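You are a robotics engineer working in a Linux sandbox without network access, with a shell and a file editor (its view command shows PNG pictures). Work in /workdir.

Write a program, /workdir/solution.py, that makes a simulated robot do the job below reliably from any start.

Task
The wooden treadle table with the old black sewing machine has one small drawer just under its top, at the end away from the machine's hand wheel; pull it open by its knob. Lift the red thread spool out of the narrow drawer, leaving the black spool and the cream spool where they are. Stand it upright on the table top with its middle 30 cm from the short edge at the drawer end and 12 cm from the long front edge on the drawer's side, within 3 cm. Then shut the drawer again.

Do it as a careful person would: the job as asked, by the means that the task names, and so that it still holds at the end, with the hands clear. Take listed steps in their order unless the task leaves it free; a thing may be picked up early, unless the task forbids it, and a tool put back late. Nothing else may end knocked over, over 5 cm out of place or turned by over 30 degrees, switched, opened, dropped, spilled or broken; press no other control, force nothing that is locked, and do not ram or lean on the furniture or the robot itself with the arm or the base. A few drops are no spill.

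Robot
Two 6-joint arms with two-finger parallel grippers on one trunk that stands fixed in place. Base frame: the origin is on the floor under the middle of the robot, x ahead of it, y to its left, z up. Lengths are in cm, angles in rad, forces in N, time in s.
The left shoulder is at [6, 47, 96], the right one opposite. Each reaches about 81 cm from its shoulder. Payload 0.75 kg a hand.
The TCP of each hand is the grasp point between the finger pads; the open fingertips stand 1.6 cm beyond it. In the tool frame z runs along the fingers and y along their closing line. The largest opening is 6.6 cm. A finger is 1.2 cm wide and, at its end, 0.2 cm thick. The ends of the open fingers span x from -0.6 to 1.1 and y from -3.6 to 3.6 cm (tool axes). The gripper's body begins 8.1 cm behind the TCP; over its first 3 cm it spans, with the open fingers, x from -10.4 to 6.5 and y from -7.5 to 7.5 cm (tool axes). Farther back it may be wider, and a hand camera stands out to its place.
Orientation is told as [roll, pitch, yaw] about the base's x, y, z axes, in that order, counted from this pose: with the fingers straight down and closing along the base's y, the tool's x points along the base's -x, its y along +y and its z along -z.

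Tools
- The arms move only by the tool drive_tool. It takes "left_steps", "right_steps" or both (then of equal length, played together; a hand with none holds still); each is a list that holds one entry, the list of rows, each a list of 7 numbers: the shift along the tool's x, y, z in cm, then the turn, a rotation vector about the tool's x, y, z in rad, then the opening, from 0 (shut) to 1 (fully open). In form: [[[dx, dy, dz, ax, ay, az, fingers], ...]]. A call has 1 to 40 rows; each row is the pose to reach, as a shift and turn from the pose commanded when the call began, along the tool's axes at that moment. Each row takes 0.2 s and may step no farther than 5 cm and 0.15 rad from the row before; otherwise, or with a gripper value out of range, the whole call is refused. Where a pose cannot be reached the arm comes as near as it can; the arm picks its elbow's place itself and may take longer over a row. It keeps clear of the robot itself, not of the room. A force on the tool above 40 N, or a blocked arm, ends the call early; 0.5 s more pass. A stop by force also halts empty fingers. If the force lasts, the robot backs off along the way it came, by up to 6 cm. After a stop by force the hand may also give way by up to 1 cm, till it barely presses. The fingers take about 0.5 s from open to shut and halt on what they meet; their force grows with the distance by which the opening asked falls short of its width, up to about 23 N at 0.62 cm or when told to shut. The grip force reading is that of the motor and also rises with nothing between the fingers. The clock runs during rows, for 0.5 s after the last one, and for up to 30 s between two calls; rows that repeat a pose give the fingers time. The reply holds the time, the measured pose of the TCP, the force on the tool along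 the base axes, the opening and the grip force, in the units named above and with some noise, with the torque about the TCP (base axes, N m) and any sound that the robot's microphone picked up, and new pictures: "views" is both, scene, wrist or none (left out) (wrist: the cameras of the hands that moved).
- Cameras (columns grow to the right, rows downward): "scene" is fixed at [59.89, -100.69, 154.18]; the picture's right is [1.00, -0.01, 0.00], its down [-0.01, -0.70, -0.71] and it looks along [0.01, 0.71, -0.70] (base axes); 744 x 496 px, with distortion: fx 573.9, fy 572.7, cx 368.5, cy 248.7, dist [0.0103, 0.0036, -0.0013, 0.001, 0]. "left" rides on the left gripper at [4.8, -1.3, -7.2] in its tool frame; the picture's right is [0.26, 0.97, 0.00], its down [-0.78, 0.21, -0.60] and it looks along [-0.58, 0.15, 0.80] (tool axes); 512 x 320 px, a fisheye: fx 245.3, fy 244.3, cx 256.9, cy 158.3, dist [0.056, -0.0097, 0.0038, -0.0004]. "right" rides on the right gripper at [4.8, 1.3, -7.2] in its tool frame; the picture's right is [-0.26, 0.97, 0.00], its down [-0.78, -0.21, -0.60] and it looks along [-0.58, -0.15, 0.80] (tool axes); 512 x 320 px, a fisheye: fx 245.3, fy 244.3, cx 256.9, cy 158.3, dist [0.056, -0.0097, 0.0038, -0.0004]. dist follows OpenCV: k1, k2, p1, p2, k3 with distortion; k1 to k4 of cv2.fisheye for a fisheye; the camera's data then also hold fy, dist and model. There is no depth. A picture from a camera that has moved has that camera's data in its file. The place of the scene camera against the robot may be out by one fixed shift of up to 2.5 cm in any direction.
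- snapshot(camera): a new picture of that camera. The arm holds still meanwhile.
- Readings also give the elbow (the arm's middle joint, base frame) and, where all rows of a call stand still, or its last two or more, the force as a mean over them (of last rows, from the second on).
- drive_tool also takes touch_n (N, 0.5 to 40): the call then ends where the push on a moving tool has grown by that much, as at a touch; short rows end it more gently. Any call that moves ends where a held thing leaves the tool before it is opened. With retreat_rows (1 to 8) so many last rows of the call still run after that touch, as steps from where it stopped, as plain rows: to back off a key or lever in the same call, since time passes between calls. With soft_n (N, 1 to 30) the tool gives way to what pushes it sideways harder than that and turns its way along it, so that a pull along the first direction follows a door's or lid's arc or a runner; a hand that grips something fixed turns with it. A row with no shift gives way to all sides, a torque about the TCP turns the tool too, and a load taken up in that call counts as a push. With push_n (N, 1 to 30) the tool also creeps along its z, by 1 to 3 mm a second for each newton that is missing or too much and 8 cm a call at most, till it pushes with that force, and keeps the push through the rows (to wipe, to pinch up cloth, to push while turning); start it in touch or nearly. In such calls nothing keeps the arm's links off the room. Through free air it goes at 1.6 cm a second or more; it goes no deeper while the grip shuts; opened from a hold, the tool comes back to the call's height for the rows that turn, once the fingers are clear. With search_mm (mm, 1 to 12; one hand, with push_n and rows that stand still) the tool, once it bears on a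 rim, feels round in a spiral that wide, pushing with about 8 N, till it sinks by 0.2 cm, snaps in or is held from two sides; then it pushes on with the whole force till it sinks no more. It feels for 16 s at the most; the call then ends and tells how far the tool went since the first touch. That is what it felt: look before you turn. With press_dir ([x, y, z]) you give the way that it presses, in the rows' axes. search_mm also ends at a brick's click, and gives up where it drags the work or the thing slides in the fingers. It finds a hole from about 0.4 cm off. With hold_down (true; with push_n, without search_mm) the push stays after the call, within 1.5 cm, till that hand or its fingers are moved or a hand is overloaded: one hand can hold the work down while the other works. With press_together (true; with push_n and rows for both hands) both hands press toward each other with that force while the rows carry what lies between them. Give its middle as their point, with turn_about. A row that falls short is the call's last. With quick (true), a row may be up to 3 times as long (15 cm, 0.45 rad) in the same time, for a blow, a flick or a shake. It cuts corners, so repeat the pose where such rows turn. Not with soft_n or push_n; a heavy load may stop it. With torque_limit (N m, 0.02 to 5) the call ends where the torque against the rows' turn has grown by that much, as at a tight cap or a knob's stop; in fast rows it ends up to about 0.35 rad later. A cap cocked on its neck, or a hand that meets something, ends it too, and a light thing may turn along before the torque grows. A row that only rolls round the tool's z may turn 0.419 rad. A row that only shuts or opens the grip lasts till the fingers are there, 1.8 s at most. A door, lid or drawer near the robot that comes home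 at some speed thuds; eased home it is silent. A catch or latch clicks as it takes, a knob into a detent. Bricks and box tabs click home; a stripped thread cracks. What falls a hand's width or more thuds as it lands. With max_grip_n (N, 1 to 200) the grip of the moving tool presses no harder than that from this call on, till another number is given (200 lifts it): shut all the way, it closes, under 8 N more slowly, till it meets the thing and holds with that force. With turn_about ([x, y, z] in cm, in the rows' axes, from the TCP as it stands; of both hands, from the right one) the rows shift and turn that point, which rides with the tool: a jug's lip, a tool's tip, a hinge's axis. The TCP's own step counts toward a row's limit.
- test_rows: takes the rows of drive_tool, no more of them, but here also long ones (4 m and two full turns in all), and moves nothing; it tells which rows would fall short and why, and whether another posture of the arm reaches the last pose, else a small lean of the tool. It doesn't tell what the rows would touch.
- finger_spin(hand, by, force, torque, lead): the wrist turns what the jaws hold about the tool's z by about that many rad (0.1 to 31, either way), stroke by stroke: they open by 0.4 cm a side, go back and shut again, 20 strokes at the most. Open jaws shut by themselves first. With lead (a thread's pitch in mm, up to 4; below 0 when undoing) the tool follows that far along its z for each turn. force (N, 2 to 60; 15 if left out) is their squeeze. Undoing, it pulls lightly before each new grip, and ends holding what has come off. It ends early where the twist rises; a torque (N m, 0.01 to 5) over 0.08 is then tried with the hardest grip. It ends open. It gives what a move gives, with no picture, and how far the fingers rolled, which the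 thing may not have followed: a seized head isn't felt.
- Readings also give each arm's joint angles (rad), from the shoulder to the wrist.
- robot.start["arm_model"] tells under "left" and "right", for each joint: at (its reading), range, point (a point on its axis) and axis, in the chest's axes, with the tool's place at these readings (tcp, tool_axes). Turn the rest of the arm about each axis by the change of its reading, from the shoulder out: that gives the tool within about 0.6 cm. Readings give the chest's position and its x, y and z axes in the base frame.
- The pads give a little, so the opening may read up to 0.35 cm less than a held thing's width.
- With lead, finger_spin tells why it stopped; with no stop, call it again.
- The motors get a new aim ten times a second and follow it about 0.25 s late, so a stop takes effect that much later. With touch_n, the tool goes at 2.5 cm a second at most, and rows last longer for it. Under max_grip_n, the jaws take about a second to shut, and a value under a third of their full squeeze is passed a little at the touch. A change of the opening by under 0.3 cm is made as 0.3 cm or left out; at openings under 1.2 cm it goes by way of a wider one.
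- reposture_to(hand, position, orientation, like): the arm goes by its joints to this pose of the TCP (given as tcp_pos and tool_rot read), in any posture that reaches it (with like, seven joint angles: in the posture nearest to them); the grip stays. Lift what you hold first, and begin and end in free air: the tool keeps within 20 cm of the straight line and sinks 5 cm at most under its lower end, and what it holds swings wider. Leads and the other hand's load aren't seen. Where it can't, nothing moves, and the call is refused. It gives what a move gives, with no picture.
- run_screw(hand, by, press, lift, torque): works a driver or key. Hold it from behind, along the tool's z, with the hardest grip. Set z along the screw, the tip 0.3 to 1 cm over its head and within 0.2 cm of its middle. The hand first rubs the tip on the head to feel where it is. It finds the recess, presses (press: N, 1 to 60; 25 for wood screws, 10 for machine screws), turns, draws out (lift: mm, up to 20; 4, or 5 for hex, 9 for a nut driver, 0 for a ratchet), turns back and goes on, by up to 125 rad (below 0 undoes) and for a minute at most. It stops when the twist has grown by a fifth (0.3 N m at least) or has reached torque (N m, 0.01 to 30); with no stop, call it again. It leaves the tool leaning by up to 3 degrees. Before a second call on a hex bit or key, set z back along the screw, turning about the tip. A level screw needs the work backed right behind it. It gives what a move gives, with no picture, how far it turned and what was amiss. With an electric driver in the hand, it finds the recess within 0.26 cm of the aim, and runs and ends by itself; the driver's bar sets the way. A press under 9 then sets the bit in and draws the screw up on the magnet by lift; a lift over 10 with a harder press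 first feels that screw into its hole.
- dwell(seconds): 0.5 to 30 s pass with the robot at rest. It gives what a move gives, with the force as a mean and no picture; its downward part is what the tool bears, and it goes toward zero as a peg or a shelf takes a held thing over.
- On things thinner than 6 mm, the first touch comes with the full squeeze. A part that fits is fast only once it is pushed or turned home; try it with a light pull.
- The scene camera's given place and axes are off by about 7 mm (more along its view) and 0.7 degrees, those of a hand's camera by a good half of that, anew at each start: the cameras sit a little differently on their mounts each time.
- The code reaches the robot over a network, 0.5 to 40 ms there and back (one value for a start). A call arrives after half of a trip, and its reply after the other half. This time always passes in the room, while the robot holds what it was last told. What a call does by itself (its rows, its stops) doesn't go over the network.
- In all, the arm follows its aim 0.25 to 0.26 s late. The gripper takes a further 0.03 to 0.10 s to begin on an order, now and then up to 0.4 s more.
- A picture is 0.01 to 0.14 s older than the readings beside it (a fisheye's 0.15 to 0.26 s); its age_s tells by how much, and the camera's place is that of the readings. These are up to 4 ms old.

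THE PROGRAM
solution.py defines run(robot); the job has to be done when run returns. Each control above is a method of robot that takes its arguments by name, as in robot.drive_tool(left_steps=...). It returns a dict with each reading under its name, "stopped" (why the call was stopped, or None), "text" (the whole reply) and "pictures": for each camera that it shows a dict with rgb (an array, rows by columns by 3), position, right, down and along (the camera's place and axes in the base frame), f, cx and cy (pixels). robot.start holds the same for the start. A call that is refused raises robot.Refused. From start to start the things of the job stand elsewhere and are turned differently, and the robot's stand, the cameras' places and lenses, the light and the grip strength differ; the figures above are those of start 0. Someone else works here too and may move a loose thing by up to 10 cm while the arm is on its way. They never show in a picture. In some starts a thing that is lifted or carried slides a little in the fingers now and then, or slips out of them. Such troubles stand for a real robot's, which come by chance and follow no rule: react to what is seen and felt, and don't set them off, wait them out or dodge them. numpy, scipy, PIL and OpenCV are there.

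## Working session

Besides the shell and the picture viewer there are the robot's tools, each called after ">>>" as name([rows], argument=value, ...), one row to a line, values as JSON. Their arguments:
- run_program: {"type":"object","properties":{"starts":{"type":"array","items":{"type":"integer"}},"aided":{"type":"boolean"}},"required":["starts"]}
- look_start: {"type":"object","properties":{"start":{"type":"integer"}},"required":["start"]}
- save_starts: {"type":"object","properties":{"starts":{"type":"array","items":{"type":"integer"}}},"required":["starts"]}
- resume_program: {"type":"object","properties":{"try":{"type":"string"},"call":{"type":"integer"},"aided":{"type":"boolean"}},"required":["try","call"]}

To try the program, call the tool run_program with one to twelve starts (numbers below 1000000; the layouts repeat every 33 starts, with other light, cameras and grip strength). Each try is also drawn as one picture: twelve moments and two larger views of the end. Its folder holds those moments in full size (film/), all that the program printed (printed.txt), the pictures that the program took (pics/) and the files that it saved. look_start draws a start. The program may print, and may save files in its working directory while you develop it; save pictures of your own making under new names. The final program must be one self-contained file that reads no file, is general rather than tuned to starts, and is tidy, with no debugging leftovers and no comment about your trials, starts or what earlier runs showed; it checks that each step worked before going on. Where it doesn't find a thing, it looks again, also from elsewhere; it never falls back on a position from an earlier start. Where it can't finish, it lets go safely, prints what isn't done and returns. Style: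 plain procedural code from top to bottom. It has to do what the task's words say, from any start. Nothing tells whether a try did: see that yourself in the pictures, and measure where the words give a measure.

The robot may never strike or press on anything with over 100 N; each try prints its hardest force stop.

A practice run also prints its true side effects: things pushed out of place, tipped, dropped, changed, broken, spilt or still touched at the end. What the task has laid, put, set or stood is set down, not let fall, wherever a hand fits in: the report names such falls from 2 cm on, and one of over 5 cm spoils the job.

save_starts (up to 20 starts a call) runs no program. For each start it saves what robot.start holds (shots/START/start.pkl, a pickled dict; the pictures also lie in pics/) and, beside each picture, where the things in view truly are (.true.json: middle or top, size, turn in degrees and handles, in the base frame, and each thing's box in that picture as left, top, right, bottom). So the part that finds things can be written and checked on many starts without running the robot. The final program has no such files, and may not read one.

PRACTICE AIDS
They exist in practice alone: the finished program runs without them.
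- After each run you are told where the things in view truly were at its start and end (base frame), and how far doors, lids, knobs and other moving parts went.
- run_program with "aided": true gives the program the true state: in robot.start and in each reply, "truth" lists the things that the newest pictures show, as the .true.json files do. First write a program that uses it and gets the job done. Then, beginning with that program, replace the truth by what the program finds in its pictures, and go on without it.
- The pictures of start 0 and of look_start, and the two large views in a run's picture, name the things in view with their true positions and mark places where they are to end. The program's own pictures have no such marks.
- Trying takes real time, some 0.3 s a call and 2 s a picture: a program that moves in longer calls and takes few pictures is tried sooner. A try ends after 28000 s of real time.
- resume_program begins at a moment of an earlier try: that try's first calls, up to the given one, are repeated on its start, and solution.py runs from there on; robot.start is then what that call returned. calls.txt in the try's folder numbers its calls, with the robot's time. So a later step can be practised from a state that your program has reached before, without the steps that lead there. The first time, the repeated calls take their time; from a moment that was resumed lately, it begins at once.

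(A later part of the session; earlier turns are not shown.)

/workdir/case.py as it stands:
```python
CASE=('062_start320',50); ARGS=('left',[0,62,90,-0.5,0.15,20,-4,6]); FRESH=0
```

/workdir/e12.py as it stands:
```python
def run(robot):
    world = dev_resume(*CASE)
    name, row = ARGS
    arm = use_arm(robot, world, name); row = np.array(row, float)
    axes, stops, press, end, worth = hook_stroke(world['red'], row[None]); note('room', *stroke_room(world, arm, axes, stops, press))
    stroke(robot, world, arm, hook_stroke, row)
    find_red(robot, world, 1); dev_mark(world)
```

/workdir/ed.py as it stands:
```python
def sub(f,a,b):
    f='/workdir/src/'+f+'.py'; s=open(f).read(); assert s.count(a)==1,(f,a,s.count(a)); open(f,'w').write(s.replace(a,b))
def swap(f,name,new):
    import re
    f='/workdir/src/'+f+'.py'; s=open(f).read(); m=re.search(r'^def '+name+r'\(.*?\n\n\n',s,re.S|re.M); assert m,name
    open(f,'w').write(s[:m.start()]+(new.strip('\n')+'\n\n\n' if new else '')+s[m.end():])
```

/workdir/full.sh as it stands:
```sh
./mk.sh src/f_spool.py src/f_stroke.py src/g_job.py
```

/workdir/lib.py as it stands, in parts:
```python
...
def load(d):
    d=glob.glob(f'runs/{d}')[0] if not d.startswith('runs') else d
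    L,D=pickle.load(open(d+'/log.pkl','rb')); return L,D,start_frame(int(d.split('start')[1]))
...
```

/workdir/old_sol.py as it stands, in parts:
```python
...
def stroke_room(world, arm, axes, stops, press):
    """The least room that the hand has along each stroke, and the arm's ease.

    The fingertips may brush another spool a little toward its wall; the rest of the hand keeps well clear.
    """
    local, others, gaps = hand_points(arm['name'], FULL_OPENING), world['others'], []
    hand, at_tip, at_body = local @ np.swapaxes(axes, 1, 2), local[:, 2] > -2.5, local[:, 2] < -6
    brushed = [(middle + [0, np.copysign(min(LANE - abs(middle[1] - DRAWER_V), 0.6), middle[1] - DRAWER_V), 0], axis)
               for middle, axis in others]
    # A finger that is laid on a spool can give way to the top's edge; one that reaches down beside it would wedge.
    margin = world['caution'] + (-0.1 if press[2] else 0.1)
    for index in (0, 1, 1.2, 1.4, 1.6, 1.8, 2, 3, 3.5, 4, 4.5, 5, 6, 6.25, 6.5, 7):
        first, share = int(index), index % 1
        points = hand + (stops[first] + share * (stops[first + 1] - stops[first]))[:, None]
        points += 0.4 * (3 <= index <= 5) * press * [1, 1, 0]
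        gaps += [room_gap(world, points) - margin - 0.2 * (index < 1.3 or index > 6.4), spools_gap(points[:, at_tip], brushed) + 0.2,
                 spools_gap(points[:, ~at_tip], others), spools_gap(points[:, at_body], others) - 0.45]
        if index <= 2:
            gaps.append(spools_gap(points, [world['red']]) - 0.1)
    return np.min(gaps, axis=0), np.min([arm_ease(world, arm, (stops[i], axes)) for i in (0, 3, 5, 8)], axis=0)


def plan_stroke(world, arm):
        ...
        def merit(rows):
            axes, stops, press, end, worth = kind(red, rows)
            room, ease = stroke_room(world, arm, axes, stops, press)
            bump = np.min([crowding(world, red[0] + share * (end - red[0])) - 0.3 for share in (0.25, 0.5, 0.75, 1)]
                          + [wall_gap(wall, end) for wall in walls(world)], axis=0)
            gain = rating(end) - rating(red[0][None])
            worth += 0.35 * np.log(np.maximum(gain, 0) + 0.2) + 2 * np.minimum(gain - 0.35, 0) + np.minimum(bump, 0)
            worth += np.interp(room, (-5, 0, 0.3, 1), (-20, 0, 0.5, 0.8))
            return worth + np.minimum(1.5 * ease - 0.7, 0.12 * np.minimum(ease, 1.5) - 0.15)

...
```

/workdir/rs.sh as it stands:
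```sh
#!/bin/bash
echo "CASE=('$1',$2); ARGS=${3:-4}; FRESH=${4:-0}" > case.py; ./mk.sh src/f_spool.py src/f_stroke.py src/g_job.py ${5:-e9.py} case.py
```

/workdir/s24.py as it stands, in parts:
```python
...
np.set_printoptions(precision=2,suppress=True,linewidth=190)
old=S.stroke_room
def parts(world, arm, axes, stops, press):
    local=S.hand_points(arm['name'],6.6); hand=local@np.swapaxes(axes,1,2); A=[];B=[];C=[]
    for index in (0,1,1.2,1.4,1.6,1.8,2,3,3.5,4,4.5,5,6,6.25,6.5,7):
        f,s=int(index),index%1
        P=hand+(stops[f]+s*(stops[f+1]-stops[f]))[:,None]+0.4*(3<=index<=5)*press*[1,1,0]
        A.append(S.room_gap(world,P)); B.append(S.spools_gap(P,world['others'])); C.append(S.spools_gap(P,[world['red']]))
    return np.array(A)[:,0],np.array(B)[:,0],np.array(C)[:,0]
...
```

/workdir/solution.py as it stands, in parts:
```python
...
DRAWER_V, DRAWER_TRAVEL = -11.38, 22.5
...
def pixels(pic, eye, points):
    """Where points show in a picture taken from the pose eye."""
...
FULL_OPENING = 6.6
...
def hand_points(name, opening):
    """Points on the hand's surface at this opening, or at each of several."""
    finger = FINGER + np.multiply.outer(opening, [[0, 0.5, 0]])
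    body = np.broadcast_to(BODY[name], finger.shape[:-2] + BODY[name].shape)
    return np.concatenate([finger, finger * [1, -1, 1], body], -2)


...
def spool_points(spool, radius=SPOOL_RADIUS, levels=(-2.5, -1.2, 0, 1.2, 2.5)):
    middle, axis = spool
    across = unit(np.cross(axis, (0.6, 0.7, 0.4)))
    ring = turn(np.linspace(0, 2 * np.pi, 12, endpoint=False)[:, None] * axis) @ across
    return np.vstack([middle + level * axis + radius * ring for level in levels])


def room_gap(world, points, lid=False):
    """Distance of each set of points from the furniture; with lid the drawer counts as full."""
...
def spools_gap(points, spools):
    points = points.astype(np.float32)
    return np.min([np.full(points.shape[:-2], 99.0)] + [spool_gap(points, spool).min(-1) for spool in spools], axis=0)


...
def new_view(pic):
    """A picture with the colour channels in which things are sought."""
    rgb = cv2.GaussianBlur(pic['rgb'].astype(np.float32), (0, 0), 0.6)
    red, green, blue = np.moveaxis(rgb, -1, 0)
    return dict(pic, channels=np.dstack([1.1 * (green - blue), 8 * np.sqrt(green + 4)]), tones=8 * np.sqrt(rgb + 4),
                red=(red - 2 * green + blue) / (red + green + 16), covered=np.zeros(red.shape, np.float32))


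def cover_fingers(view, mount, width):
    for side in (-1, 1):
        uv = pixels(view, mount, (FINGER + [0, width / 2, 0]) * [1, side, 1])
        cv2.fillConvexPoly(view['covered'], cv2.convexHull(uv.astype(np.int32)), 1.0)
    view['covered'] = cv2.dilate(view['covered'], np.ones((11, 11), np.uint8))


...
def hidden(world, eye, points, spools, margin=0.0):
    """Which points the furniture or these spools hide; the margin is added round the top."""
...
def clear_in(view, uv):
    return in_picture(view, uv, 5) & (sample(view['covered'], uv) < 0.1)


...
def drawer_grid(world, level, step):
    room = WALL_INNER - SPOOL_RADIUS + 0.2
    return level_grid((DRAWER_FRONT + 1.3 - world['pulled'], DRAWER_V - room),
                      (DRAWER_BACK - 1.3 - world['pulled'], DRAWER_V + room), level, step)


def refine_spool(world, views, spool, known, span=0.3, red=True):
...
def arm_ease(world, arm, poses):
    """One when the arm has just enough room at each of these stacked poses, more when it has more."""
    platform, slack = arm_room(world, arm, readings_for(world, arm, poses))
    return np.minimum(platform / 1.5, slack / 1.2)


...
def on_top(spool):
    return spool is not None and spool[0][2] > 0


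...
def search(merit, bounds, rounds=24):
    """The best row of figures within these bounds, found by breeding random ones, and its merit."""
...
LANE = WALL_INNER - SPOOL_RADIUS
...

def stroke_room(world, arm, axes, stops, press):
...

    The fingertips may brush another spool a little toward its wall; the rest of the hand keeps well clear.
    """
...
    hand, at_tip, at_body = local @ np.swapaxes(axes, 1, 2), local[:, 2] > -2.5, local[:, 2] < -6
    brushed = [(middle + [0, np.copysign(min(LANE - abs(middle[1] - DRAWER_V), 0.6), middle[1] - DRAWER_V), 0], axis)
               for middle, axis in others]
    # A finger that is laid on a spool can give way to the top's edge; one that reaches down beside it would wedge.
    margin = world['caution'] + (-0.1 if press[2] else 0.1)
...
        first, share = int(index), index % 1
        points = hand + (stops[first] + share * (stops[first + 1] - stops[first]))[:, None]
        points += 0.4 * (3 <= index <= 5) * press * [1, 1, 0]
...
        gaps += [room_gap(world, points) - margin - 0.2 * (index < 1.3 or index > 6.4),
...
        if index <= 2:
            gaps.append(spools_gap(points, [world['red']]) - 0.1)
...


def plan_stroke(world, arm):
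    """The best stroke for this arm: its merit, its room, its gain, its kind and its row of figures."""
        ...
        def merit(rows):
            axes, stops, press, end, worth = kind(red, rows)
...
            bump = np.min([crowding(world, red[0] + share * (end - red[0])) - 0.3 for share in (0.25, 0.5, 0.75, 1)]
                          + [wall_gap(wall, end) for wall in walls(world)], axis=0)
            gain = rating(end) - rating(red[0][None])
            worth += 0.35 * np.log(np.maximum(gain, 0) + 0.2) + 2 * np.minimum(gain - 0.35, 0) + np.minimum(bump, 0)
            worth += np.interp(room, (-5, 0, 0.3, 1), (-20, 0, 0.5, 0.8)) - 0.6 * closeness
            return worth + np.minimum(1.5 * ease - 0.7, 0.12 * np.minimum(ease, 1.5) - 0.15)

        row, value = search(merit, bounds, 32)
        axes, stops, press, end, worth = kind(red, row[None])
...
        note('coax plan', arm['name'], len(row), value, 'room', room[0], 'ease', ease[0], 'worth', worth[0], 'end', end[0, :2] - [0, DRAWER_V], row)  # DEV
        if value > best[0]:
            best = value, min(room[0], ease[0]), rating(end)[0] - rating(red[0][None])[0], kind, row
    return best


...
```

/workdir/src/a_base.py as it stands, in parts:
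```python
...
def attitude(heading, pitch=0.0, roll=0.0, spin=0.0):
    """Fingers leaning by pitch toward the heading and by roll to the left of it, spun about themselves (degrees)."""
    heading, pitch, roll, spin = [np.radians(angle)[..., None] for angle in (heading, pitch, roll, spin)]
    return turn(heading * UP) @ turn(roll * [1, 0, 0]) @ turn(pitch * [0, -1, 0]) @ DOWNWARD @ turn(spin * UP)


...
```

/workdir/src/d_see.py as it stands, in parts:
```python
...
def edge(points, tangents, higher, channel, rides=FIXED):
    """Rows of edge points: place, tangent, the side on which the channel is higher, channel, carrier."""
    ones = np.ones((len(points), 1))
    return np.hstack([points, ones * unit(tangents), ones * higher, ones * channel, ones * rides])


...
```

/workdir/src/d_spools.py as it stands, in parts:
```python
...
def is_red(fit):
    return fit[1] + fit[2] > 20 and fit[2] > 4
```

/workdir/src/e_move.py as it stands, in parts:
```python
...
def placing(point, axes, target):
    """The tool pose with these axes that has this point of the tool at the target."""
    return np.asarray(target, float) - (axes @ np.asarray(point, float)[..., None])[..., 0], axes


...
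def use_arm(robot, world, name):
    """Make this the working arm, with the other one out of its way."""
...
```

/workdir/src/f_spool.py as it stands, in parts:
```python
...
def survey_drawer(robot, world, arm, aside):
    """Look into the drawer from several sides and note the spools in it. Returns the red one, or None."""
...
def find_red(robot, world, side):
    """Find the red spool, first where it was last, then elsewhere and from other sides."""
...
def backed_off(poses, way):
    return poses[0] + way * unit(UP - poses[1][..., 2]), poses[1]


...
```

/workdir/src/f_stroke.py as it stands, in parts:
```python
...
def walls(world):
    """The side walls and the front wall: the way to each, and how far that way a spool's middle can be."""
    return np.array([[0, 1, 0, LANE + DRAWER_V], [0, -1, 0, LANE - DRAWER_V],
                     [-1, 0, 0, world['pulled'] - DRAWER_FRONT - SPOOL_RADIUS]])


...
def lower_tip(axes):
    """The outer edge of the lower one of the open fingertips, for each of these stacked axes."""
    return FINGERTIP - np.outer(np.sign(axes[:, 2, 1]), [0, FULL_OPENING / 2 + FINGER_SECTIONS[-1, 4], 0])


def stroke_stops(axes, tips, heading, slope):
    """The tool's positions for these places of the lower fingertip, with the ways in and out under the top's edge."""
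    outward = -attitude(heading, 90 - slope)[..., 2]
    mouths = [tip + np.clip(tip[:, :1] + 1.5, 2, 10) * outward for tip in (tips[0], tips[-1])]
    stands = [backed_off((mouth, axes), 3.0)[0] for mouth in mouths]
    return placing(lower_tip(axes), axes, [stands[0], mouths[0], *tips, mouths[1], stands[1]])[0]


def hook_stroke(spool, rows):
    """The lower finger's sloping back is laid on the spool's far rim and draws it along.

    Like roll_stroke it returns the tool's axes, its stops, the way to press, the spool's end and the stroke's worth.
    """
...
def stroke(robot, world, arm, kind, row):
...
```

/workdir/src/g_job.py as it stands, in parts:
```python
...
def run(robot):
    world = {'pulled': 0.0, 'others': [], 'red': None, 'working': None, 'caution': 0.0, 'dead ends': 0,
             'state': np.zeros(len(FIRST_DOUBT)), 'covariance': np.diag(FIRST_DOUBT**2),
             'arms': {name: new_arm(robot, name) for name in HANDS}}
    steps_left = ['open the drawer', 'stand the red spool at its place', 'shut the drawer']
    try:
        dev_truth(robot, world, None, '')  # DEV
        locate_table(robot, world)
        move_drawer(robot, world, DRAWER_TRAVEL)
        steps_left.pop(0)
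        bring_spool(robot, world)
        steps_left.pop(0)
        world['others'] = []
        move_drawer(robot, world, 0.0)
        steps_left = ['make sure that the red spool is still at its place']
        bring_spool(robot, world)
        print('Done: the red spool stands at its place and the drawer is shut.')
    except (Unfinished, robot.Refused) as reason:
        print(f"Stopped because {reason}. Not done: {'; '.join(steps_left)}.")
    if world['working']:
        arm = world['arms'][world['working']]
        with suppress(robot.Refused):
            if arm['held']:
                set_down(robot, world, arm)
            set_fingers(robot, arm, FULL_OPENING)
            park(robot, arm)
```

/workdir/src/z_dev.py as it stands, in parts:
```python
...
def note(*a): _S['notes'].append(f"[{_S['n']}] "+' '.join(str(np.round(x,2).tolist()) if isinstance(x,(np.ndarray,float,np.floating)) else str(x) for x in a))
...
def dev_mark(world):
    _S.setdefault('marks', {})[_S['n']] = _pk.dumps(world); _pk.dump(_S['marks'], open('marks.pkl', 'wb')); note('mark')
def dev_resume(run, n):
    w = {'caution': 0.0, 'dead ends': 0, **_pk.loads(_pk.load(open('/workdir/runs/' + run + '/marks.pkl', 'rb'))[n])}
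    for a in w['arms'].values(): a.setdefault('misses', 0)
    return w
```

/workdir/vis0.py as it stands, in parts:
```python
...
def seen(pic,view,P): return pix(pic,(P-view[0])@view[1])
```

>>> resume_program(try="062_start320", call=76, aided=true)

```text
start 320: the program ran to its end; ended at 211 s after 48 calls; force stops 0; side effects: old spool tipped; old spool was pushed out of place; picture: runs/064_start320/film.png
truly, at the start (base frame, cm): treadle table drawer middle [60.1, -2.3, 68.4], slid to 0.0 (shut 0.0, open 22.5); treadle table top top [55.9, -29.7, 76.0], turned -115.0 degrees; old sewing machine hand wheel middle [56.9, -54.6, 89.2], turned to -0.0 degrees (shut 0.0, open 360.0)
truly, at the end (base frame, cm): treadle table drawer middle [39.7, 7.2, 68.4], slid to 22.5 (shut 0.0, open 22.5); thread spool middle [49.3, 0.1, 69.2], turned 110.0 degrees; treadle table top top [55.9, -29.7, 76.0], turned -115.0 degrees; thread spool middle [44.8, 6.7, 68.3], turned -100.0 degrees; thread spool middle [36.8, 11.7, 69.2], turned -134.0 degrees; old sewing machine hand wheel middle [56.9, -54.6, 89.2], turned to -0.0 degrees (shut 0.0, open 360.0)
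truly, parts that move: treadle table drawer slides from 0 (shut) to 225 (open) mm: 0 at the start, 0 to 225 on the way, 225 at the end; old sewing machine hand wheel turns from 0 (shut) to 360 (open) degrees: -0 at the start, -0 to -0 on the way, -0 at the end
77 [(-1.0, -8.4, -6.8, 0), (4.0, -13.5, -6.8, 0)]
78 [(-1.0, -8.4, -6.8, 0), (4.0, -13.5, -6.8, 0)]
79 [(-1.0, -8.4, -6.8, 0), (4.0, -13.5, -6.8, 0)]
80 [(-1.0, -8.4, -6.8, 0), (4.0, -13.5, -6.8, 0)]
81 [(-1.0, -8.4, -6.8, 0), (4.0, -13.5, -6.8, 0)]
82 [(-1.0, -8.4, -6.8, 0), (4.0, -13.5, -6.8, 0)]
83 [(-1.0, -8.4, -6.8, 0), (4.0, -13.5, -6.8, 0)]
84 [(-0.9, -8.5, -6.8, 1)]
85 [(-0.7, -8.5, -6.7, 5)]
86 [(-0.6, -8.5, -6.6, 8)]
87 [(-0.2, -8.6, -6.5, 13)]
88 [(-0.3, -9.2, -6.5, 16)]
89 [(-0.7, -9.2, -6.5, 11)]
90 [(-1.2, -9.1, -6.5, 14), (3.3, -13.9, -6.5, 8)]
91 [(-1.3, -8.7, -6.6, 10), (3.2, -13.7, -6.8, 0)]
92 [(-3.7, -9.7, -7.7, 90), (3.2, -13.7, -6.8, 0)]
```

```bash
cd /workdir && diff -r src src_bak9 | grep -c '^[<>]'; ./full.sh && cp solution.py old_sol.py && PYTHONPATH=. python3 - <<'E'
from ed import *
swap('f_stroke','stroke_room','''
def stroke_room(world, arm, axes, stops, press):
    """The least room that the hand has along each stroke, the arm's ease, and how long it runs close to other spools.

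    The fingertips may brush another spool a little toward its wall; the rest of the hand keeps well clear.
    """
    local, others, gaps, closeness = hand_points(arm['name'], FULL_OPENING), world['others'], [], []
    hand, at_tip, at_body = local @ np.swapaxes(axes, 1, 2), local[:, 2] > -2.5, local[:, 2] < -6
    brushed = [(middle + [0, np.copysign(min(LANE - abs(middle[1] - DRAWER_V), 0.6), middle[1] - DRAWER_V), 0], axis)
               for middle, axis in others]
    # A finger that is laid on a spool can give way to the top's edge; one that reaches down beside it would wedge.
    margin = world['caution'] + (-0.1 if press[2] else 0.1)
    for index in (0, 1, 1.2, 1.4, 1.6, 1.8, 2, 3, 3.5, 4, 4.5, 5, 6, 6.15, 6.3, 6.5, 6.7, 7):
        first, share = int(index), index % 1
        points = hand + (stops[first] + share * (stops[first + 1] - stops[first]))[:, None]
        points += 0.4 * (3 <= index <= 5) * press * [1, 1, 0]
        tips, fingers = spools_gap(points[:, at_tip], brushed), spools_gap(points[:, ~at_tip], others)
        gaps += [room_gap(world, points) - margin - 0.2 * (index < 1.3 or index > 6.4),
                 tips + 0.2, fingers, spools_gap(points[:, at_body], others) - 0.45]
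        closeness.append(np.maximum(0.7 - np.minimum(tips, fingers), 0))
        if index <= 2:
            gaps.append(spools_gap(points, [world['red']]) - 0.1)
    ease = np.min([arm_ease(world, arm, (stops[i], axes)) for i in (0, 3, 5, 8)], axis=0)
    return np.min(gaps, axis=0), ease, np.mean(closeness, axis=0)
''')
sub('f_stroke','''            room, ease = stroke_room(world, arm, axes, stops, press)
            bump''','''            room, ease, closeness = stroke_room(world, arm, axes, stops, press)
            bump''')
sub('f_stroke','''(-20, 0, 0.5, 0.8))
''','''(-20, 0, 0.5, 0.8)) - 0.6 * closeness
''')
sub('f_stroke','''        room, ease = stroke_room(world, arm, axes, stops, press)
        note''','''        room, ease, _ = stroke_room(world, arm, axes, stops, press)
        note''')
E
./full.sh; cat > s27.py <<'E'
import pickle,numpy as np,sys,re
import solution as S, old_sol as O
from s24 import parts
from multiprocessing import Pool
np.set_printoptions(precision=2,suppress=True,linewidth=190)
def job(a):
    run,m=a; w=pickle.loads(pickle.load(open(f'runs/{run}/marks.pkl','rb'))[m]); w.setdefault('dead ends',0)
    name=re.search(r'^\[%d\] coax choice (\w+)'%m,open(f'runs/{run}/notes.txt').read(),re.M)[1]; arm=w['arms'][name]
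    out=[f"{run} {m} {name} red {w['red'][0]} others {[o[0][:2] for o in w['others']]}"]
    for M in (O,S):
        v,lee,gain,kind,row=M.plan_stroke(w,arm)
        axes,stops,press,end,worth=kind(w['red'],row[None]); A,B,C=parts(w,arm,axes,stops,press)
        out.append(f"  v {v:.2f} lee {lee:.2f} gain {gain:.2f} worth {worth[0]:.2f} {row}\n      furn {A.min():.2f} others {np.minimum(B,1)}")
    return '\n'.join(out)
if __name__=='__main__':
  for l in Pool(2).map(job,[('062_start320',50),('062_start320',71),('053_start155',48),('062_start313',64),('062_start313',126),('062_start313',219),('061_start305',48),('053_start160',51),('061_start301',50),('061_start309',70),('061_start310',52),('062_start314',70)]): print(l)
E
time python3 s27.py
```

```text
34
062_start320 50 left red [  4.21 -13.45  -6.8 ] others [array([-1.08, -8.48]), array([-13.1 ,  -8.49])]
  v -0.27 lee 0.01 gain 0.42 worth -0.11 [  1.4   54.43 -84.68   1.12   0.81   0.96   0.6    9.82  -3.21]
      furn 0.11 others [ 1.    0.03 -0.08 -0.09 -0.09 -0.1   0.01  0.12  0.12  0.03  0.05  0.21  0.18  0.24  0.31  0.87]
  v -0.48 lee -0.00 gain 0.46 worth -0.13 [  1.08  54.45 -85.06   1.12   0.85   1.     0.67  23.34 -11.54]
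      furn 0.10 others [ 1.    1.    0.98  0.7   0.49  0.19 -0.    0.11  0.1   0.01  0.04  0.21  0.17  0.41  0.66  1.  ]
062_start320 71 left red [  4.12 -13.45  -6.8 ] others [array([-0.98, -8.42]), array([-13.04,  -8.46])]
  v -0.39 lee -0.00 gain 0.51 worth -0.26 [  2.69  55.03 -84.48   1.09   0.89   1.05   0.61  10.17  17.62]
      furn 0.18 others [ 1.    1.    1.    0.46  0.04  0.02 -0.    0.13  0.1   0.1   0.25  0.49  0.18  0.47  1.    1.  ]
  v -0.57 lee 0.01 gain 0.51 worth -0.29 [  3.3   55.1  -84.31   1.08   0.88   1.05   0.61  19.79   2.02]
      furn 0.19 others [1.   1.   0.92 0.61 0.37 0.14 0.01 0.16 0.12 0.13 0.29 0.54 0.2  0.48 0.85 1.  ]
053_start155 48 left red [  4.13 -13.52  -6.8 ] others [array([-1.13, -8.45]), array([-13.06,  -8.49])]
  v -0.20 lee -0.00 gain 0.49 worth -0.07 [ -0.25  54.43 -84.83   1.12   0.86   0.99   0.65   7.56  18.49]
      furn 0.10 others [ 1.    1.    0.93  0.13 -0.08 -0.05  0.    0.11  0.11  0.    0.    0.12  0.17  0.28  0.75  1.  ]
  v -0.27 lee -0.18 gain 8.24 worth -0.33 [  0.1   62.   -90.     0.3    0.05  20.06  -3.18   8.  ]
      furn -0.28 others [1.   1.   1.   1.   1.   1.   0.97 0.92 0.95 1.   1.   1.   1.   1.   1.   1.  ]
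062_start313 64 right red [ 4.78 -8.86 -6.8 ] others [array([-1.11, -8.48]), array([-13.07,  -8.48])]
  v -0.24 lee -0.00 gain 0.38 worth -0.06 [10.61 54.84 98.19  1.11  0.49  0.65  0.68 22.83  2.43]
      furn 0.10 others [ 1.    1.    1.    1.    1.    1.    0.57  0.04 -0.   -0.06 -0.11 -0.18  0.55  0.98  1.    1.  ]
  v -0.54 lee -0.08 gain 0.50 worth 0.10 [ 7.75 63.34 70.    1.31  0.78  0.77  0.64 11.28 -3.49]
      furn 0.02 others [ 1.    1.    1.    1.    1.    0.99  0.71 -0.07 -0.02  0.12  0.16  0.02  0.83  0.82  0.86  1.  ]
062_start313 126 right red [ 4.5  -8.45 -6.8 ] others [array([-1.8 , -8.76]), array([-13.11,  -8.45])]
  v -0.16 lee -0.03 gain 0.61 worth 0.08 [11.25 63.41 70.08  1.25  0.64  0.63  0.64 24.95 -4.66]
      furn 0.07 others [ 1.    1.    1.    1.    1.    1.    0.64 -0.03  0.01  0.05  0.16  0.22  0.99  1.    1.    1.  ]
  v -0.15 lee 0.06 gain 0.73 worth -0.12 [10.41 55.18 99.32  1.05  0.6   0.76  0.63 15.43 19.45]
      furn 0.16 others [ 1.    1.    1.    1.    1.    0.73  0.35  0.16  0.07  0.06 -0.05 -0.09  0.48  0.9   1.    1.  ]
062_start313 219 right red [ 3.74 -8.44 -6.8 ] others [array([-3.42, -8.59]), array([-13.08,  -8.45])]
  v 0.06 lee 0.04 gain 0.66 worth 0.03 [10.7  55.68 95.12  1.18  1.1   0.68  0.6  21.42 10.42]
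      furn 0.14 others [1.   1.   1.   1.   1.   0.79 0.55 0.36 0.24 0.16 0.04 0.04 0.6  1.   1.   1.  ]
  v -0.00 lee 0.20 gain 0.68 worth -0.23 [12.23 54.38 94.28  0.94  0.72  0.7   0.76 27.74  6.44]
      furn 0.30 others [1.   1.   1.   1.   1.   1.   0.87 0.59 0.41 0.38 0.22 0.21 0.97 1.   1.   1.  ]
061_start305 48 left red [  2.33 -10.22  -6.8 ] others [array([ -5.62, -10.11]), array([-17.29, -10.14])]
  v 0.70 lee 0.09 gain 7.26 worth -0.18 [  6.34  62.   -90.     0.89   0.13  20.18  18.25   8.  ]
      furn -0.01 others [1.   1.   1.   1.   1.   1.   1.   0.99 0.69 0.25 0.17 0.32 0.95 1.   1.   1.  ]
  v 0.67 lee 0.09 gain 7.27 worth -0.18 [  7.3   61.94 -90.     0.86   0.12  20.64  17.39   7.99]
      furn -0.01 others [1.   1.   1.   1.   1.   1.   1.   1.   0.7  0.26 0.17 0.36 0.96 1.   1.   1.  ]
053_start160 51 right red [  2.82 -13.17  -6.8 ] others [array([ -3.19, -14.26]), array([-15.21, -14.23])]
  v 0.58 lee 0.09 gain 9.25 worth -0.38 [ -0.42  62.    90.     0.61   0.12  20.   -22.94   8.  ]
      furn -0.01 others [1.   1.   1.   1.   1.   0.91 0.75 0.6  0.27 0.18 0.35 1.   1.   1.   1.   1.  ]
  v 0.55 lee 0.09 gain 9.23 worth -0.38 [ -0.14  61.93 -90.     0.61   0.12  20.01 -23.33   7.99]
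      furn -0.01 others [1.   1.   1.   1.   1.   0.91 0.8  0.66 0.27 0.21 0.82 1.   1.   1.   1.   1.  ]
061_start301 50 left red [ 5.67 -8.48 -6.8 ] others [array([ -7.66, -13.8 ]), array([  4.5 , -13.74])]
  v 0.60 lee 0.30 gain 0.77 worth 0.08 [  4.82  60.19 -88.3    1.25   0.75   0.81   0.63  13.25  -7.56]
      furn 0.40 others [ 1.    1.    0.93  1.    0.54 -0.02 -0.42  0.44  0.57  0.71  0.8   0.76  0.18  0.74  1.    1.  ]
  v 0.56 lee 0.30 gain 0.78 worth 0.10 [  6.29  60.1  -87.73   1.25   0.77   0.83   0.6   14.27   5.27]
      furn 0.40 others [ 1.    1.    1.    0.97 -0.12 -0.3  -0.44  0.4   0.52  0.67  0.8   0.76  0.19  0.42  1.    1.  ]
061_start309 70 right red [ 5.68 -8.49 -6.8 ] others [array([ -6.97, -14.08]), array([  5.28, -14.11])]
  v 0.27 lee 0.15 gain 0.74 worth 0.10 [ 9.19 59.85 89.74  1.25  1.    0.79  0.6  12.79 -5.03]
      furn 0.26 others [ 1.    1.    0.86  1.    0.91  0.3  -0.24  0.49  0.64  0.84  0.93  0.62  0.48  1.    1.    1.  ]
  v 0.23 lee 0.18 gain 0.55 worth 0.10 [10.06 58.67 93.08  1.25  0.54  0.6   0.61 20.17 -5.73]
      furn 0.29 others [ 1.    1.    1.    1.    1.    0.47 -0.14  0.65  0.81  0.97  0.9   0.63  0.53  1.    1.    1.  ]
061_start310 52 right red [ -7.02 -14.28  -6.8 ] others [array([  0.54, -12.4 ]), array([-11.49, -12.4 ])]
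  v 0.75 lee 0.22 gain 2.79 worth -0.03 [-7.56 30.   -9.    1.25  0.78  1.79  0.52 89.74  0.  ]
      furn 0.33 others [1.   1.   1.   1.   0.82 0.55 0.29 0.27 0.92 1.   1.   1.   1.   1.   1.   1.  ]
  v 0.62 lee 0.28 gain 2.76 worth -0.25 [-2.96 29.75 -8.11  1.25  0.44  1.76  0.38 82.33  0.  ]
      furn 0.41 others [1.   1.   1.   1.   0.96 0.76 0.53 0.48 1.   1.   1.   1.   1.   1.   1.   1.  ]
062_start314 70 left red [ 2.67 -9.74 -6.8 ] others [array([ -5.56, -10.15]), array([-17.25, -10.15])]
  v 0.50 lee 0.09 gain 3.17 worth -0.10 [  0.02  62.   -90.     0.77   0.13  20.02  -2.32   3.65]
      furn -0.01 others [1.   1.   1.   1.   1.   1.   1.   1.   1.   0.8  0.52 0.29 1.   1.   1.   1.  ]
  v 0.48 lee 0.09 gain 3.17 worth -0.10 [  0.1   61.96 -90.     0.77   0.12  20.13  -1.92   3.66]
      furn -0.01 others [1.   1.   1.   1.   1.   1.   1.   1.   1.   0.8  0.52 0.29 1.   1.   1.   1.  ]
real	1m24.748s
user	2m45.278s
sys	0m0.847s
```

```bash
cd /workdir && PYTHONPATH=. python3 - <<'E'
from ed import *
swap('f_stroke','stroke_stops','''
def stroke_stops(axes, tips, heading, slope):
    """The tool's positions for these places of the lower fingertip, with the ways in and out under the top's edge.

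    The way out rises at least as steeply as the finger's pad, so that the finger drags no other spool along.
    """
    slopes = slope, np.maximum(slope, np.degrees(np.arcsin(-axes[:, 2, 2])) - 5)
    mouths = [tip - np.clip(tip[:, :1] + 1.5, 2, 10) * attitude(heading, 90 - rise)[..., 2]
              for tip, rise in zip((tips[0], tips[-1]), slopes)]
    stands = [backed_off((mouth, axes), 3.0)[0] for mouth in mouths]
    return placing(lower_tip(axes), axes, [stands[0], mouths[0], *tips, mouths[1], stands[1]])[0]
''')
sub('f_stroke',"0.2 * (index < 1.3 or index > 6.4),","0.2 * (index < 1.3),")
sub('f_stroke',"6, 6.15, 6.3, 6.5, 6.7, 7)","6, 6.25, 6.5, 7)")
E
./full.sh; time python3 s27.py | grep -A3 -E "^0" | awk 'NR%5==1||NR%5==4' | cut -c1-150 | head -40; ./rs.sh 062_start320 50 "('left',[0,62,90,0.3,0.05,20,-4,8])" 0 e12.py
```

```text
062_start320 50 left red [  4.21 -13.45  -6.8 ] others [array([-1.08, -8.48]), array([-13.1 ,  -8.49])]
  v -0.51 lee 0.03 gain 0.42 worth -0.17 [  3.26  54.67 -83.74   1.1    0.79   0.96   0.6    5.2   17.48]
062_start320 71 left red [  4.12 -13.45  -6.8 ] others [array([-0.98, -8.42]), array([-13.04,  -8.46])]
  v -0.59 lee -0.26 gain 8.32 worth -0.33 [ 0.07 62.   90.    0.31  0.05 20.24 -4.09  8.  ]
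053_start155 48 left red [  4.13 -13.52  -6.8 ] others [array([-1.13, -8.45]), array([-13.06,  -8.49])]
  v -0.29 lee -0.18 gain 8.16 worth -0.35 [  0.01  62.   -90.     0.3    0.05  18.41  -1.93   8.  ]
062_start313 64 right red [ 4.78 -8.86 -6.8 ] others [array([-1.11, -8.48]), array([-13.07,  -8.48])]
  v -0.50 lee -0.06 gain 0.42 worth 0.08 [ 8.18 63.31 70.52  1.26  0.67  0.69  0.59 15.2  11.98]
062_start313 126 right red [ 4.5  -8.45 -6.8 ] others [array([-1.8 , -8.76]), array([-13.11,  -8.45])]
  v -0.16 lee 0.07 gain 0.72 worth -0.13 [10.56 54.51 97.1   1.03  0.59  0.74  0.79 14.43  2.51]
062_start313 219 right red [ 3.74 -8.44 -6.8 ] others [array([-3.42, -8.59]), array([-13.08,  -8.45])]
  v 0.09 lee 0.00 gain 1.19 worth 0.09 [11.02 62.53 71.49  1.25  1.22  1.21  0.6  28.16 -7.29]
061_start305 48 left red [  2.33 -10.22  -6.8 ] others [array([ -5.62, -10.11]), array([-17.29, -10.14])]
  v 0.67 lee 0.09 gain 7.28 worth -0.18 [  7.32  62.   -90.     0.86   0.13  20.43  17.33   8.  ]
053_start160 51 right red [  2.82 -13.17  -6.8 ] others [array([ -3.19, -14.26]), array([-15.21, -14.23])]
  v 0.54 lee 0.09 gain 9.25 worth -0.38 [ -0.11  61.98 -90.     0.61   0.13  20.02 -23.44   8.  ]
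061_start301 50 left red [ 5.67 -8.48 -6.8 ] others [array([ -7.66, -13.8 ]), array([  4.5 , -13.74])]
  v 0.59 lee 0.31 gain 0.76 worth 0.10 [  5.62  60.24 -88.92   1.25   0.76   0.81   0.6   21.94  -8.09]
061_start309 70 right red [ 5.68 -8.49 -6.8 ] others [array([ -6.97, -14.08]), array([  5.28, -14.11])]
  v 0.24 lee 0.16 gain 0.75 worth 0.10 [  8.98  59.86  89.78   1.25   0.99   0.8    0.6   14.75 -13.14]
061_start310 52 right red [ -7.02 -14.28  -6.8 ] others [array([  0.54, -12.4 ]), array([-11.49, -12.4 ])]
  v 0.85 lee 0.22 gain 2.80 worth 0.09 [-4.22  2.88 -3.74  1.33  1.53  1.8   0.59 83.32  0.  ]
062_start314 70 left red [ 2.67 -9.74 -6.8 ] others [array([ -5.56, -10.15]), array([-17.25, -10.15])]
  v 0.48 lee 0.08 gain 3.17 worth -0.10 [  0.06  61.94 -90.     0.77   0.12  20.06   1.33   3.66]
real	1m22.305s
user	2m41.895s
sys	0m0.578s
```

>>> resume_program(try="062_start320", call=50, aided=true)

```text
start 320: the program crashed; ended at 162 s after 43 calls; force stops 1, the hardest at 40 N; side effects: old spool tipped; old spool on the floor; picture: runs/065_start320/film.png
truly, at the start (base frame, cm): treadle table drawer middle [60.1, -2.3, 68.4], slid to 0.0 (shut 0.0, open 22.5); treadle table top top [55.9, -29.7, 76.0], turned -115.0 degrees; old sewing machine hand wheel middle [56.9, -54.6, 89.2], turned to -0.0 degrees (shut 0.0, open 360.0)
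truly, at the end (base frame, cm): treadle table drawer middle [39.8, 7.2, 68.4], slid to 22.44 (shut 0.0, open 22.5); thread spool middle [57.6, 17.8, 1.6], turned 136.0 degrees; treadle table top top [55.9, -29.7, 76.0], turned -115.0 degrees; thread spool middle [47.7, 6.6, 69.2], turned -134.0 degrees; thread spool middle [36.8, 11.7, 69.2], turned -134.0 degrees; old sewing machine hand wheel middle [56.9, -54.6, 89.2], turned to -0.0 degrees (shut 0.0, open 360.0)
truly, parts that move: treadle table drawer slides from 0 (shut) to 225 (open) mm: 0 at the start, 0 to 225 on the way, 224.4 at the end; old sewing machine hand wheel turns from 0 (shut) to 360 (open) degrees: -0 at the start, -0 to -0 on the way, -0 at the end
Traceback (most recent call last):
  File "solution.py", line 1735, in run
    try: _run(rec)
         ~~~~^^^^^
  File "solution.py", line 1716, in run
    find_red(robot, world, 1); dev_mark(world)
    ~~~~~~~~^^^^^^^^^^^^^^^^^
  File "solution.py", line 1135, in find_red
    raise Unfinished('the red spool was not found')
<run_path>.Unfinished: the red spool was not found
```

```bash
cd /workdir && grep -E "TRUE|room|feel|pressed|dragged|STOP" runs/065_start320/notes.txt | cut -c1-190 | tail -16; cat runs/065_start320/calls.txt | sed -n 60,76p | cut -c1-150
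```

```text
[0] room [-0.26] [1.66] [0.0]
[5]   feel [-0.27, -13.75, 2.05] [0.05, 0.04, 0.01] [-9.8, 10.2, 6.3] 
[6]   feel [0.28, -13.75, 1.85] [-0.03, 0.07, -0.05] [-8.7, 10.3, 7.4] 
[7]   feel [0.83, -13.75, 1.65] [-0.02, -0.06, -0.02] [-9.9, 11.1, 6.8] 
[8]   feel [1.38, -13.75, 1.45] [-0.12, -0.1, -0.13] [-10.3, 9.8, 6.6] 
[9]   feel [1.93, -13.75, 1.26] [-0.1, -0.08, -0.17] [-10.9, 12.6, 7.1] 
[10]   feel [2.48, -13.76, 1.06] [-0.12, 0.08, -0.18] [-11.8, 12.1, 5.7] 
[11]   feel [3.03, -13.76, 0.86] [-0.05, 0.02, -0.2] [-14.3, 13.0, 5.8] 
[12]   feel [3.58, -13.76, 0.66] [-0.18, -0.07, -0.22] [-13.1, 13.6, 6.5] 
[13]   feel [4.13, -13.76, 0.46] [-0.12, -0.18, -0.21] [-14.7, 14.8, 6.0] 
[14]   feel [4.68, -13.77, 0.26] [-0.15, -0.08, -0.21] [-15.9, 14.9, 5.0] 
[15]   feel [5.23, -13.77, 0.06] [-0.19, -0.08, -0.21] [-16.5, 14.4, 5.5] 
[16]   feel [5.78, -13.77, -0.14] [-0.2, 0.03, -0.26] [-16.8, 14.9, 4.9] 
[17]   feel [6.33, -13.77, -0.34] [-0.46, -0.05, -0.11] [-3.6, 1.7, 1.8] stopped in row 4 (left hand): the force 
[19] TRUE out [-2.95, -13.4, -0.7, 3.0, 72.0] tip [-0.55, -13.41, 4.99] low [-2.18, -13.38, 1.8]
60 97.0 s drive_tool
61 98.1 s drive_tool
62 99.2 s drive_tool
63 100.6 s drive_tool
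64 101.7 s drive_tool
65 103.0 s drive_tool
66 104.4 s drive_tool
67 105.6 s drive_tool
68 109.5 s drive_tool
69 109.5 s snapshot
70 116.4 s drive_tool
71 116.4 s snapshot
72 120.1 s drive_tool
73 120.1 s snapshot
74 123.8 s drive_tool
75 123.8 s snapshot
76 126.1 s drive_tool
```

```bash
cd /workdir && PYTHONPATH=. python3 - <<'E'
from ed import *
sub('f_stroke','''    # A finger that is laid on a spool can give way to the top's edge; one that reaches down beside it would wedge.
    margin = world['caution'] + (-0.1 if press[2] else 0.1)
''','')
sub('f_stroke','''        gaps += [room_gap(world, points) - margin - 0.2 * (index < 1.3),
''','''        clear = room_gap(world, points) - world['caution'] - 0.2 * (index < 1.3)
        # A finger that is laid on a spool can give way to the top's edge, but only a little before it wedges.
        gaps += [np.minimum(clear + 0.1, 3 * clear + 0.22) if press[2] else clear - 0.1,
''')
E
cat > e12.py <<'E'
def run(robot):
    world = dev_resume(*CASE)
    name, row = ARGS
    arm = use_arm(robot, world, name); row = np.array(row, float)
    kind = partial(roll_stroke, walls(world)[1], np.array([-1.0, 0, 0]))
    axes, stops, press, end, worth = kind(world['red'], row[None]); note('room', *stroke_room(world, arm, axes, stops, press))
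    stroke(robot, world, arm, kind, row)
    find_red(robot, world, 1); dev_mark(world)
E
./rs.sh 062_start320 71 "('left',[2.69, 55.03, -84.48, 1.09, 0.89, 1.05, 0.61, 10.17, 17.62])" 0 e12.py
```

```text
(no output)
```

>>> resume_program(try="062_start320", call=71, aided=false)

```text
start 320: the program ran to its end; ended at 215 s after 30 calls; force stops 0; side effects: none; picture: runs/066_start320/film.png
truly, at the start (base frame, cm): treadle table drawer middle [60.1, -2.3, 68.4], slid to 0.0 (shut 0.0, open 22.5); treadle table top top [55.9, -29.7, 76.0], turned -115.0 degrees; old sewing machine hand wheel middle [56.9, -54.6, 89.2], turned to -0.0 degrees (shut 0.0, open 360.0)
truly, at the end (base frame, cm): treadle table drawer middle [39.7, 7.2, 68.4], slid to 22.5 (shut 0.0, open 22.5); thread spool middle [49.1, -0.1, 69.2], turned 112.0 degrees; treadle table top top [55.9, -29.7, 76.0], turned -115.0 degrees; thread spool middle [47.8, 6.5, 69.2], turned -140.0 degrees; thread spool middle [36.8, 11.7, 69.2], turned -134.0 degrees; old sewing machine hand wheel middle [56.9, -54.6, 89.2], turned to -0.0 degrees (shut 0.0, open 360.0)
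truly, parts that move: treadle table drawer slides from 0 (shut) to 225 (open) mm: 0 at the start, 0 to 225 on the way, 225 at the end; old sewing machine hand wheel turns from 0 (shut) to 360 (open) degrees: -0 at the start, -0 to -0 on the way, -0 at the end
```

```bash
cd /workdir && cat > s28.py <<'E'
import glob,re,numpy as np,os
for d in sorted(glob.glob('runs/0[456]*_start*')):
    if not os.path.exists(d+'/notes.txt') or d[5:8] not in ('046','052','053','061','062'): continue
    L=open(d+'/notes.txt').read().split('\n')
    for i,l in enumerate(L):
        m=re.match(r'\[(\d+)\] red again (\[.*\])',l)
        if m:
            v=eval(m[2])
            if v[5]<11:
                nxt=[x for x in L[i+1:] if re.search(r'red (in drawer|on top)',x)]
                n=eval(re.search(r'\] red [a-z ]+(\[[^\]]*\])',nxt[0])[1])[:3] if nxt else None
                print(d[5:],m[1],v,'next',n)
E
python3 s28.py; grep -n "stranger" src/f_spool.py | cut -c1-200; cat runs/06[12]*/notes.txt | grep -i stranger | cut -c1-150 | head
```

```text
052_start247 497 [4.56, -10.55, 2.5, -0.72, -0.76, -3.67, 0.71] next [9.84, -5.46, 2.5]
061_start301 143 [2.96, -8.76, -6.8, 0.28, -0.37, 9.15, 0.6] next [-2.36, -9.98, -6.8]
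061_start301 145 [2.68, -8.55, -6.8, -0.0, -0.16, 9.02, 0.6] next [-2.36, -9.98, -6.8]
062_start320 134 [1.51, -14.37, -6.8, -0.04, -0.07, 9.9, 0.67] next [1.54, -14.33, -6.8]
062_start320 136 [1.57, -14.18, -6.8, 0.02, 0.12, 7.78, 0.52] next [1.54, -14.33, -6.8]
062_start320 149 [1.51, -14.27, -6.8, -0.03, 0.06, 10.41, 0.65] next [1.55, -14.36, -6.8]
062_start320 151 [1.57, -14.3, -6.8, 0.03, 0.03, 8.43, 0.54] next [1.55, -14.36, -6.8]
062_start320 164 [1.57, -14.26, -6.8, 0.03, 0.09, 10.72, 0.62] next [1.52, -14.36, -6.8]
062_start320 166 [1.6, -14.33, -6.8, 0.06, 0.02, 7.51, 0.54] next [1.52, -14.36, -6.8]
062_start320 179 [1.55, -14.27, -6.8, 0.03, 0.09, 9.96, 0.65] next [-5.39, -13.37, -6.8]
75:    stranger = best_spool(world, [view], drawer_grid(world, STANDING_LEVEL, 0.3), UP, [red, *others], 3.5)
76:    if stranger[1] > 7: note('red stranger', stranger[0][0], stranger[1])  # DEV
77:    return on_top(red) or stranger[1] < 16
[67] red stranger [-5.2, -13.35, -6.8] 7.21999979019165
[191] red stranger [-6.1, -12.45, -6.8] 7.800000190734863
```

```bash
cd /workdir && ./full.sh && cat > s29.py <<'E'
import pickle,numpy as np,glob,re
import solution as S
from multiprocessing import Pool
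def job(d):
    out=[]; rng=np.random.default_rng(1)
    log,data=pickle.load(open(d+'/log.pkl','rb')); marks=pickle.load(open(d+'/marks.pkl','rb'))
    for n in map(int,re.findall(r'^\[(\d+)\] red again',open(d+'/notes.txt').read(),re.M)):
        w=pickle.loads(marks[max(m for m in marks if m<=n)]); k=[k for k in data if k['kind']=='look' and k['n']==n]
        if not k or S.on_top(w['red']): continue
        k=k[0]; v=S.new_view(log[n][2]['pictures'][k['hand']]); S.cover_fingers(v,k['mount'],k['width']); v['eye']=k['eye']
        g=S.drawer_grid(w,S.STANDING_LEVEL,0.5)
        g=g[[min(np.linalg.norm(p-o[0]) for o in [w['red'],*w['others']])>3.3 and np.linalg.norm(p-w['red'][0])<8 for p in g]]
        for p in g[rng.permutation(len(g))[:4]]:
            pts=S.spool_points((p,S.UP),levels=(-1.5,0,1.5,2.5))
            if (S.clear_in(v,S.pixels(v,v['eye'],pts))&~S.hidden(w,v['eye'][0],pts,w['others']+[w['red']])).mean()>.5:
                out.append(S.refine_spool(w,[v],(p,S.UP),w['others']+[w['red']],0.7)[1])
    return out
r=np.array(sum(Pool(2).map(job,sorted(glob.glob('runs/06[12]_start*'))),[])); print(len(r),np.percentile(r,[50,80,90,95,99,100]).round(1))
E
python3 s29.py
```

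```text
214 [-2.  -0.1  0.7  1.3  2.3  2.7]
```

```bash
cd /workdir && sed -n 1,80p src/f_spool.py; for d in runs/053* runs/06[12]*; do grep -h "standing" $d/notes.txt | python3 -c "
import sys,re
print(*sorted({round(eval(x)[2]) for l in sys.stdin for x in re.findall(r' (\[[^\]]*\])',l) if eval(x)[3]<4 and eval(x)[2]<32}),end=' | ')"; done
```

```text
# ---------------------------------------------------------------- looking for the red spool

def gather_views(robot, world, arm, vantages):
    return [view for view in (look_from(robot, world, arm, *vantage) for vantage in vantages) if view]


def survey_drawer(robot, world, arm, aside):
    """Look into the drawer from several sides and note the spools in it. Returns the red one, or None."""
    def stretch(first, last):
        return [(u, DRAWER_V + v, w) for u in np.linspace(first, last, 5) for v in (-3, 0, 3) for w in (-8.5, -4.3)]

    front, top_edge = DRAWER_FRONT + 1 - world['pulled'], [(0, -5, 0), (0, -18, 0)]
    views = gather_views(robot, world, arm, [((-9, DRAWER_V - 3 * aside, 13), stretch(front, -3) + top_edge),
                                             ((-18, DRAWER_V + 3 * aside, 12), stretch(front + 2, 1) + top_edge),
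                                             ((-13 - aside, DRAWER_V + 2, 3.5), stretch(-7, 7)),
                                             ((-12 + aside, DRAWER_V - 2.5, 3.0), stretch(-5, 7))])
    if not views:
        return None
    found = sorted(find_standing(world, views), key=lambda fit: fit[2])
    world['others'] = [fit[0] for fit in sorted(found, key=lambda fit: -fit[1]) if not is_red(fit)][:2]
    fits = found[-1:] + [find_red_on(world, views, drawer_grid(world, DRAWER_FLOOR, 0.5), world['others'])]
    red = max(fits, key=lambda fit: likelihood(fit) * is_red(fit))
    note('red in drawer', *[np.r_[s[0], s[1], a, b] for s, a, b in fits])  # DEV
    return red[0] if is_red(red) else None


def survey_top(robot, world, arm, aside):
    """Look over the table's top from two sides. Returns the red spool, or None."""
    sights = [(0, 0, 0), (0, -15, 0), (0, -30, 0), (12, 0, 0), (6, -18, 2), (12, -12, 2), (12, -24, 2), (*GOAL, 2), (14, -36, 2)]
    views = gather_views(robot, world, arm, [((-7, -18 - 4 * aside, 17), sights), ((-7 + 3 * aside, -9, 19), sights)])
    if not views:
        return None
    red = find_red_on(world, views, level_grid((1.5, -50), (22, -1.5), 0.0, 0.5), [])
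    note('red on top', np.r_[red[0][0], red[0][1], red[1:]])  # DEV
    return red[0] if is_red(red) else None


def find_red(robot, world, side):
    """Find the red spool, first where it was last, then elsewhere and from other sides."""
    surveys = [survey_top, survey_drawer] if on_top(world['red']) else [survey_drawer, survey_top]
    for aside in (side, -side):
        for survey in surveys:
            red = survey(robot, world, world['arms'][world['working']], aside)
            if red:
                world['red'] = right_way_up(red, world['red'])
                return
    raise Unfinished('the red spool was not found')


def right_way_up(spool, before):
    """The spool with its axis toward the end that belongs on top; one that fell has that end farther off."""
    if upright(spool[1]) or before is None:
        return spool
    toward_top = spool[0] - before[0] if upright(before[1]) else before[1]
    return spool[0], spool[1] * np.copysign(1, spool[1] @ toward_top)


def on_top(spool):
    return spool is not None and spool[0][2] > 0


def unchanged(world, view):
    """Whether the view has the spools where they were. It refines the red one's place."""
    red, others = world['red'], world['others']
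    points = spool_points(red, levels=(-1.5, 0, 1.5, 2.5))
    showing = clear_in(view, pixels(view, view['eye'], points)) & ~hidden(world, view['eye'][0], points, others)
    if showing.mean() > 0.5:
        red, score, _ = refine_spool(world, [view], red, others, 0.7)
        note('red again', np.r_[red[0], red[0][:2] - world['red'][0][:2], score, showing.mean()])  # DEV
        if score < 9:
            return False
        across = np.cross(red[1], np.cross(red[0] - world['red'][0], red[1]))
        red = world['red'][0] + ramp(score, 10, 25) * across, red[1]
    world['red'] = red
    stranger = best_spool(world, [view], drawer_grid(world, STANDING_LEVEL, 0.3), UP, [red, *others], 3.5)
    if stranger[1] > 7: note('red stranger', stranger[0][0], stranger[1])  # DEV
    return on_top(red) or stranger[1] < 16


# ---------------------------------------------------------------- taking and carrying the spool
 | 8 11 |  | 9 14 15 17 21 28 | 28 30 | 12 15 16 18 19 22 28 | 4 8 |  |  | 29 |  |  | 16 | 13 15 19 23 32 |  |  | 13 |  | 22 |  |  | 8 11 12 14 |  | 3 12 | 8 24 |  |  |  | 22 26 |  |  |  | 0 1 2 |  | 8 |  | 
```

```bash
cd /workdir && PYTHONPATH=. python3 - <<'E'
from ed import *
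sub('f_spool','if score < 9:','if score < 6:')
sub('f_spool','''if not is_red(fit)][:2]
''','''if not is_red(fit)][:2]
    world.setdefault('first places', [fit[0][0] for fit in found if fit[1] > 25 and not is_red(fit)])
''')
sub('f_spool','''def right_way_up(''','''def others_in_place(robot, world):
    """Look whether the other spools still stand about where they were first seen."""
    survey_drawer(robot, world, world['arms'][world['working']], 1)
    return all(any(np.linalg.norm(middle - place) < 5 for middle, _ in world['others']) for place in world.get('first places', []))


def right_way_up(''')
sub('g_job','''        world['others'] = []
''','''        if not others_in_place(robot, world):
            print('Not done as asked: one of the other spools no longer stands where it stood.')
        world['others'] = []
''')
sub('g_job',"print('Done: the red spool stands at its place and the drawer is shut.')","print('The red spool stands at its place and the drawer is shut.')")
E
./full.sh; python3 -c "import solution"
```

```text
(no output)
```

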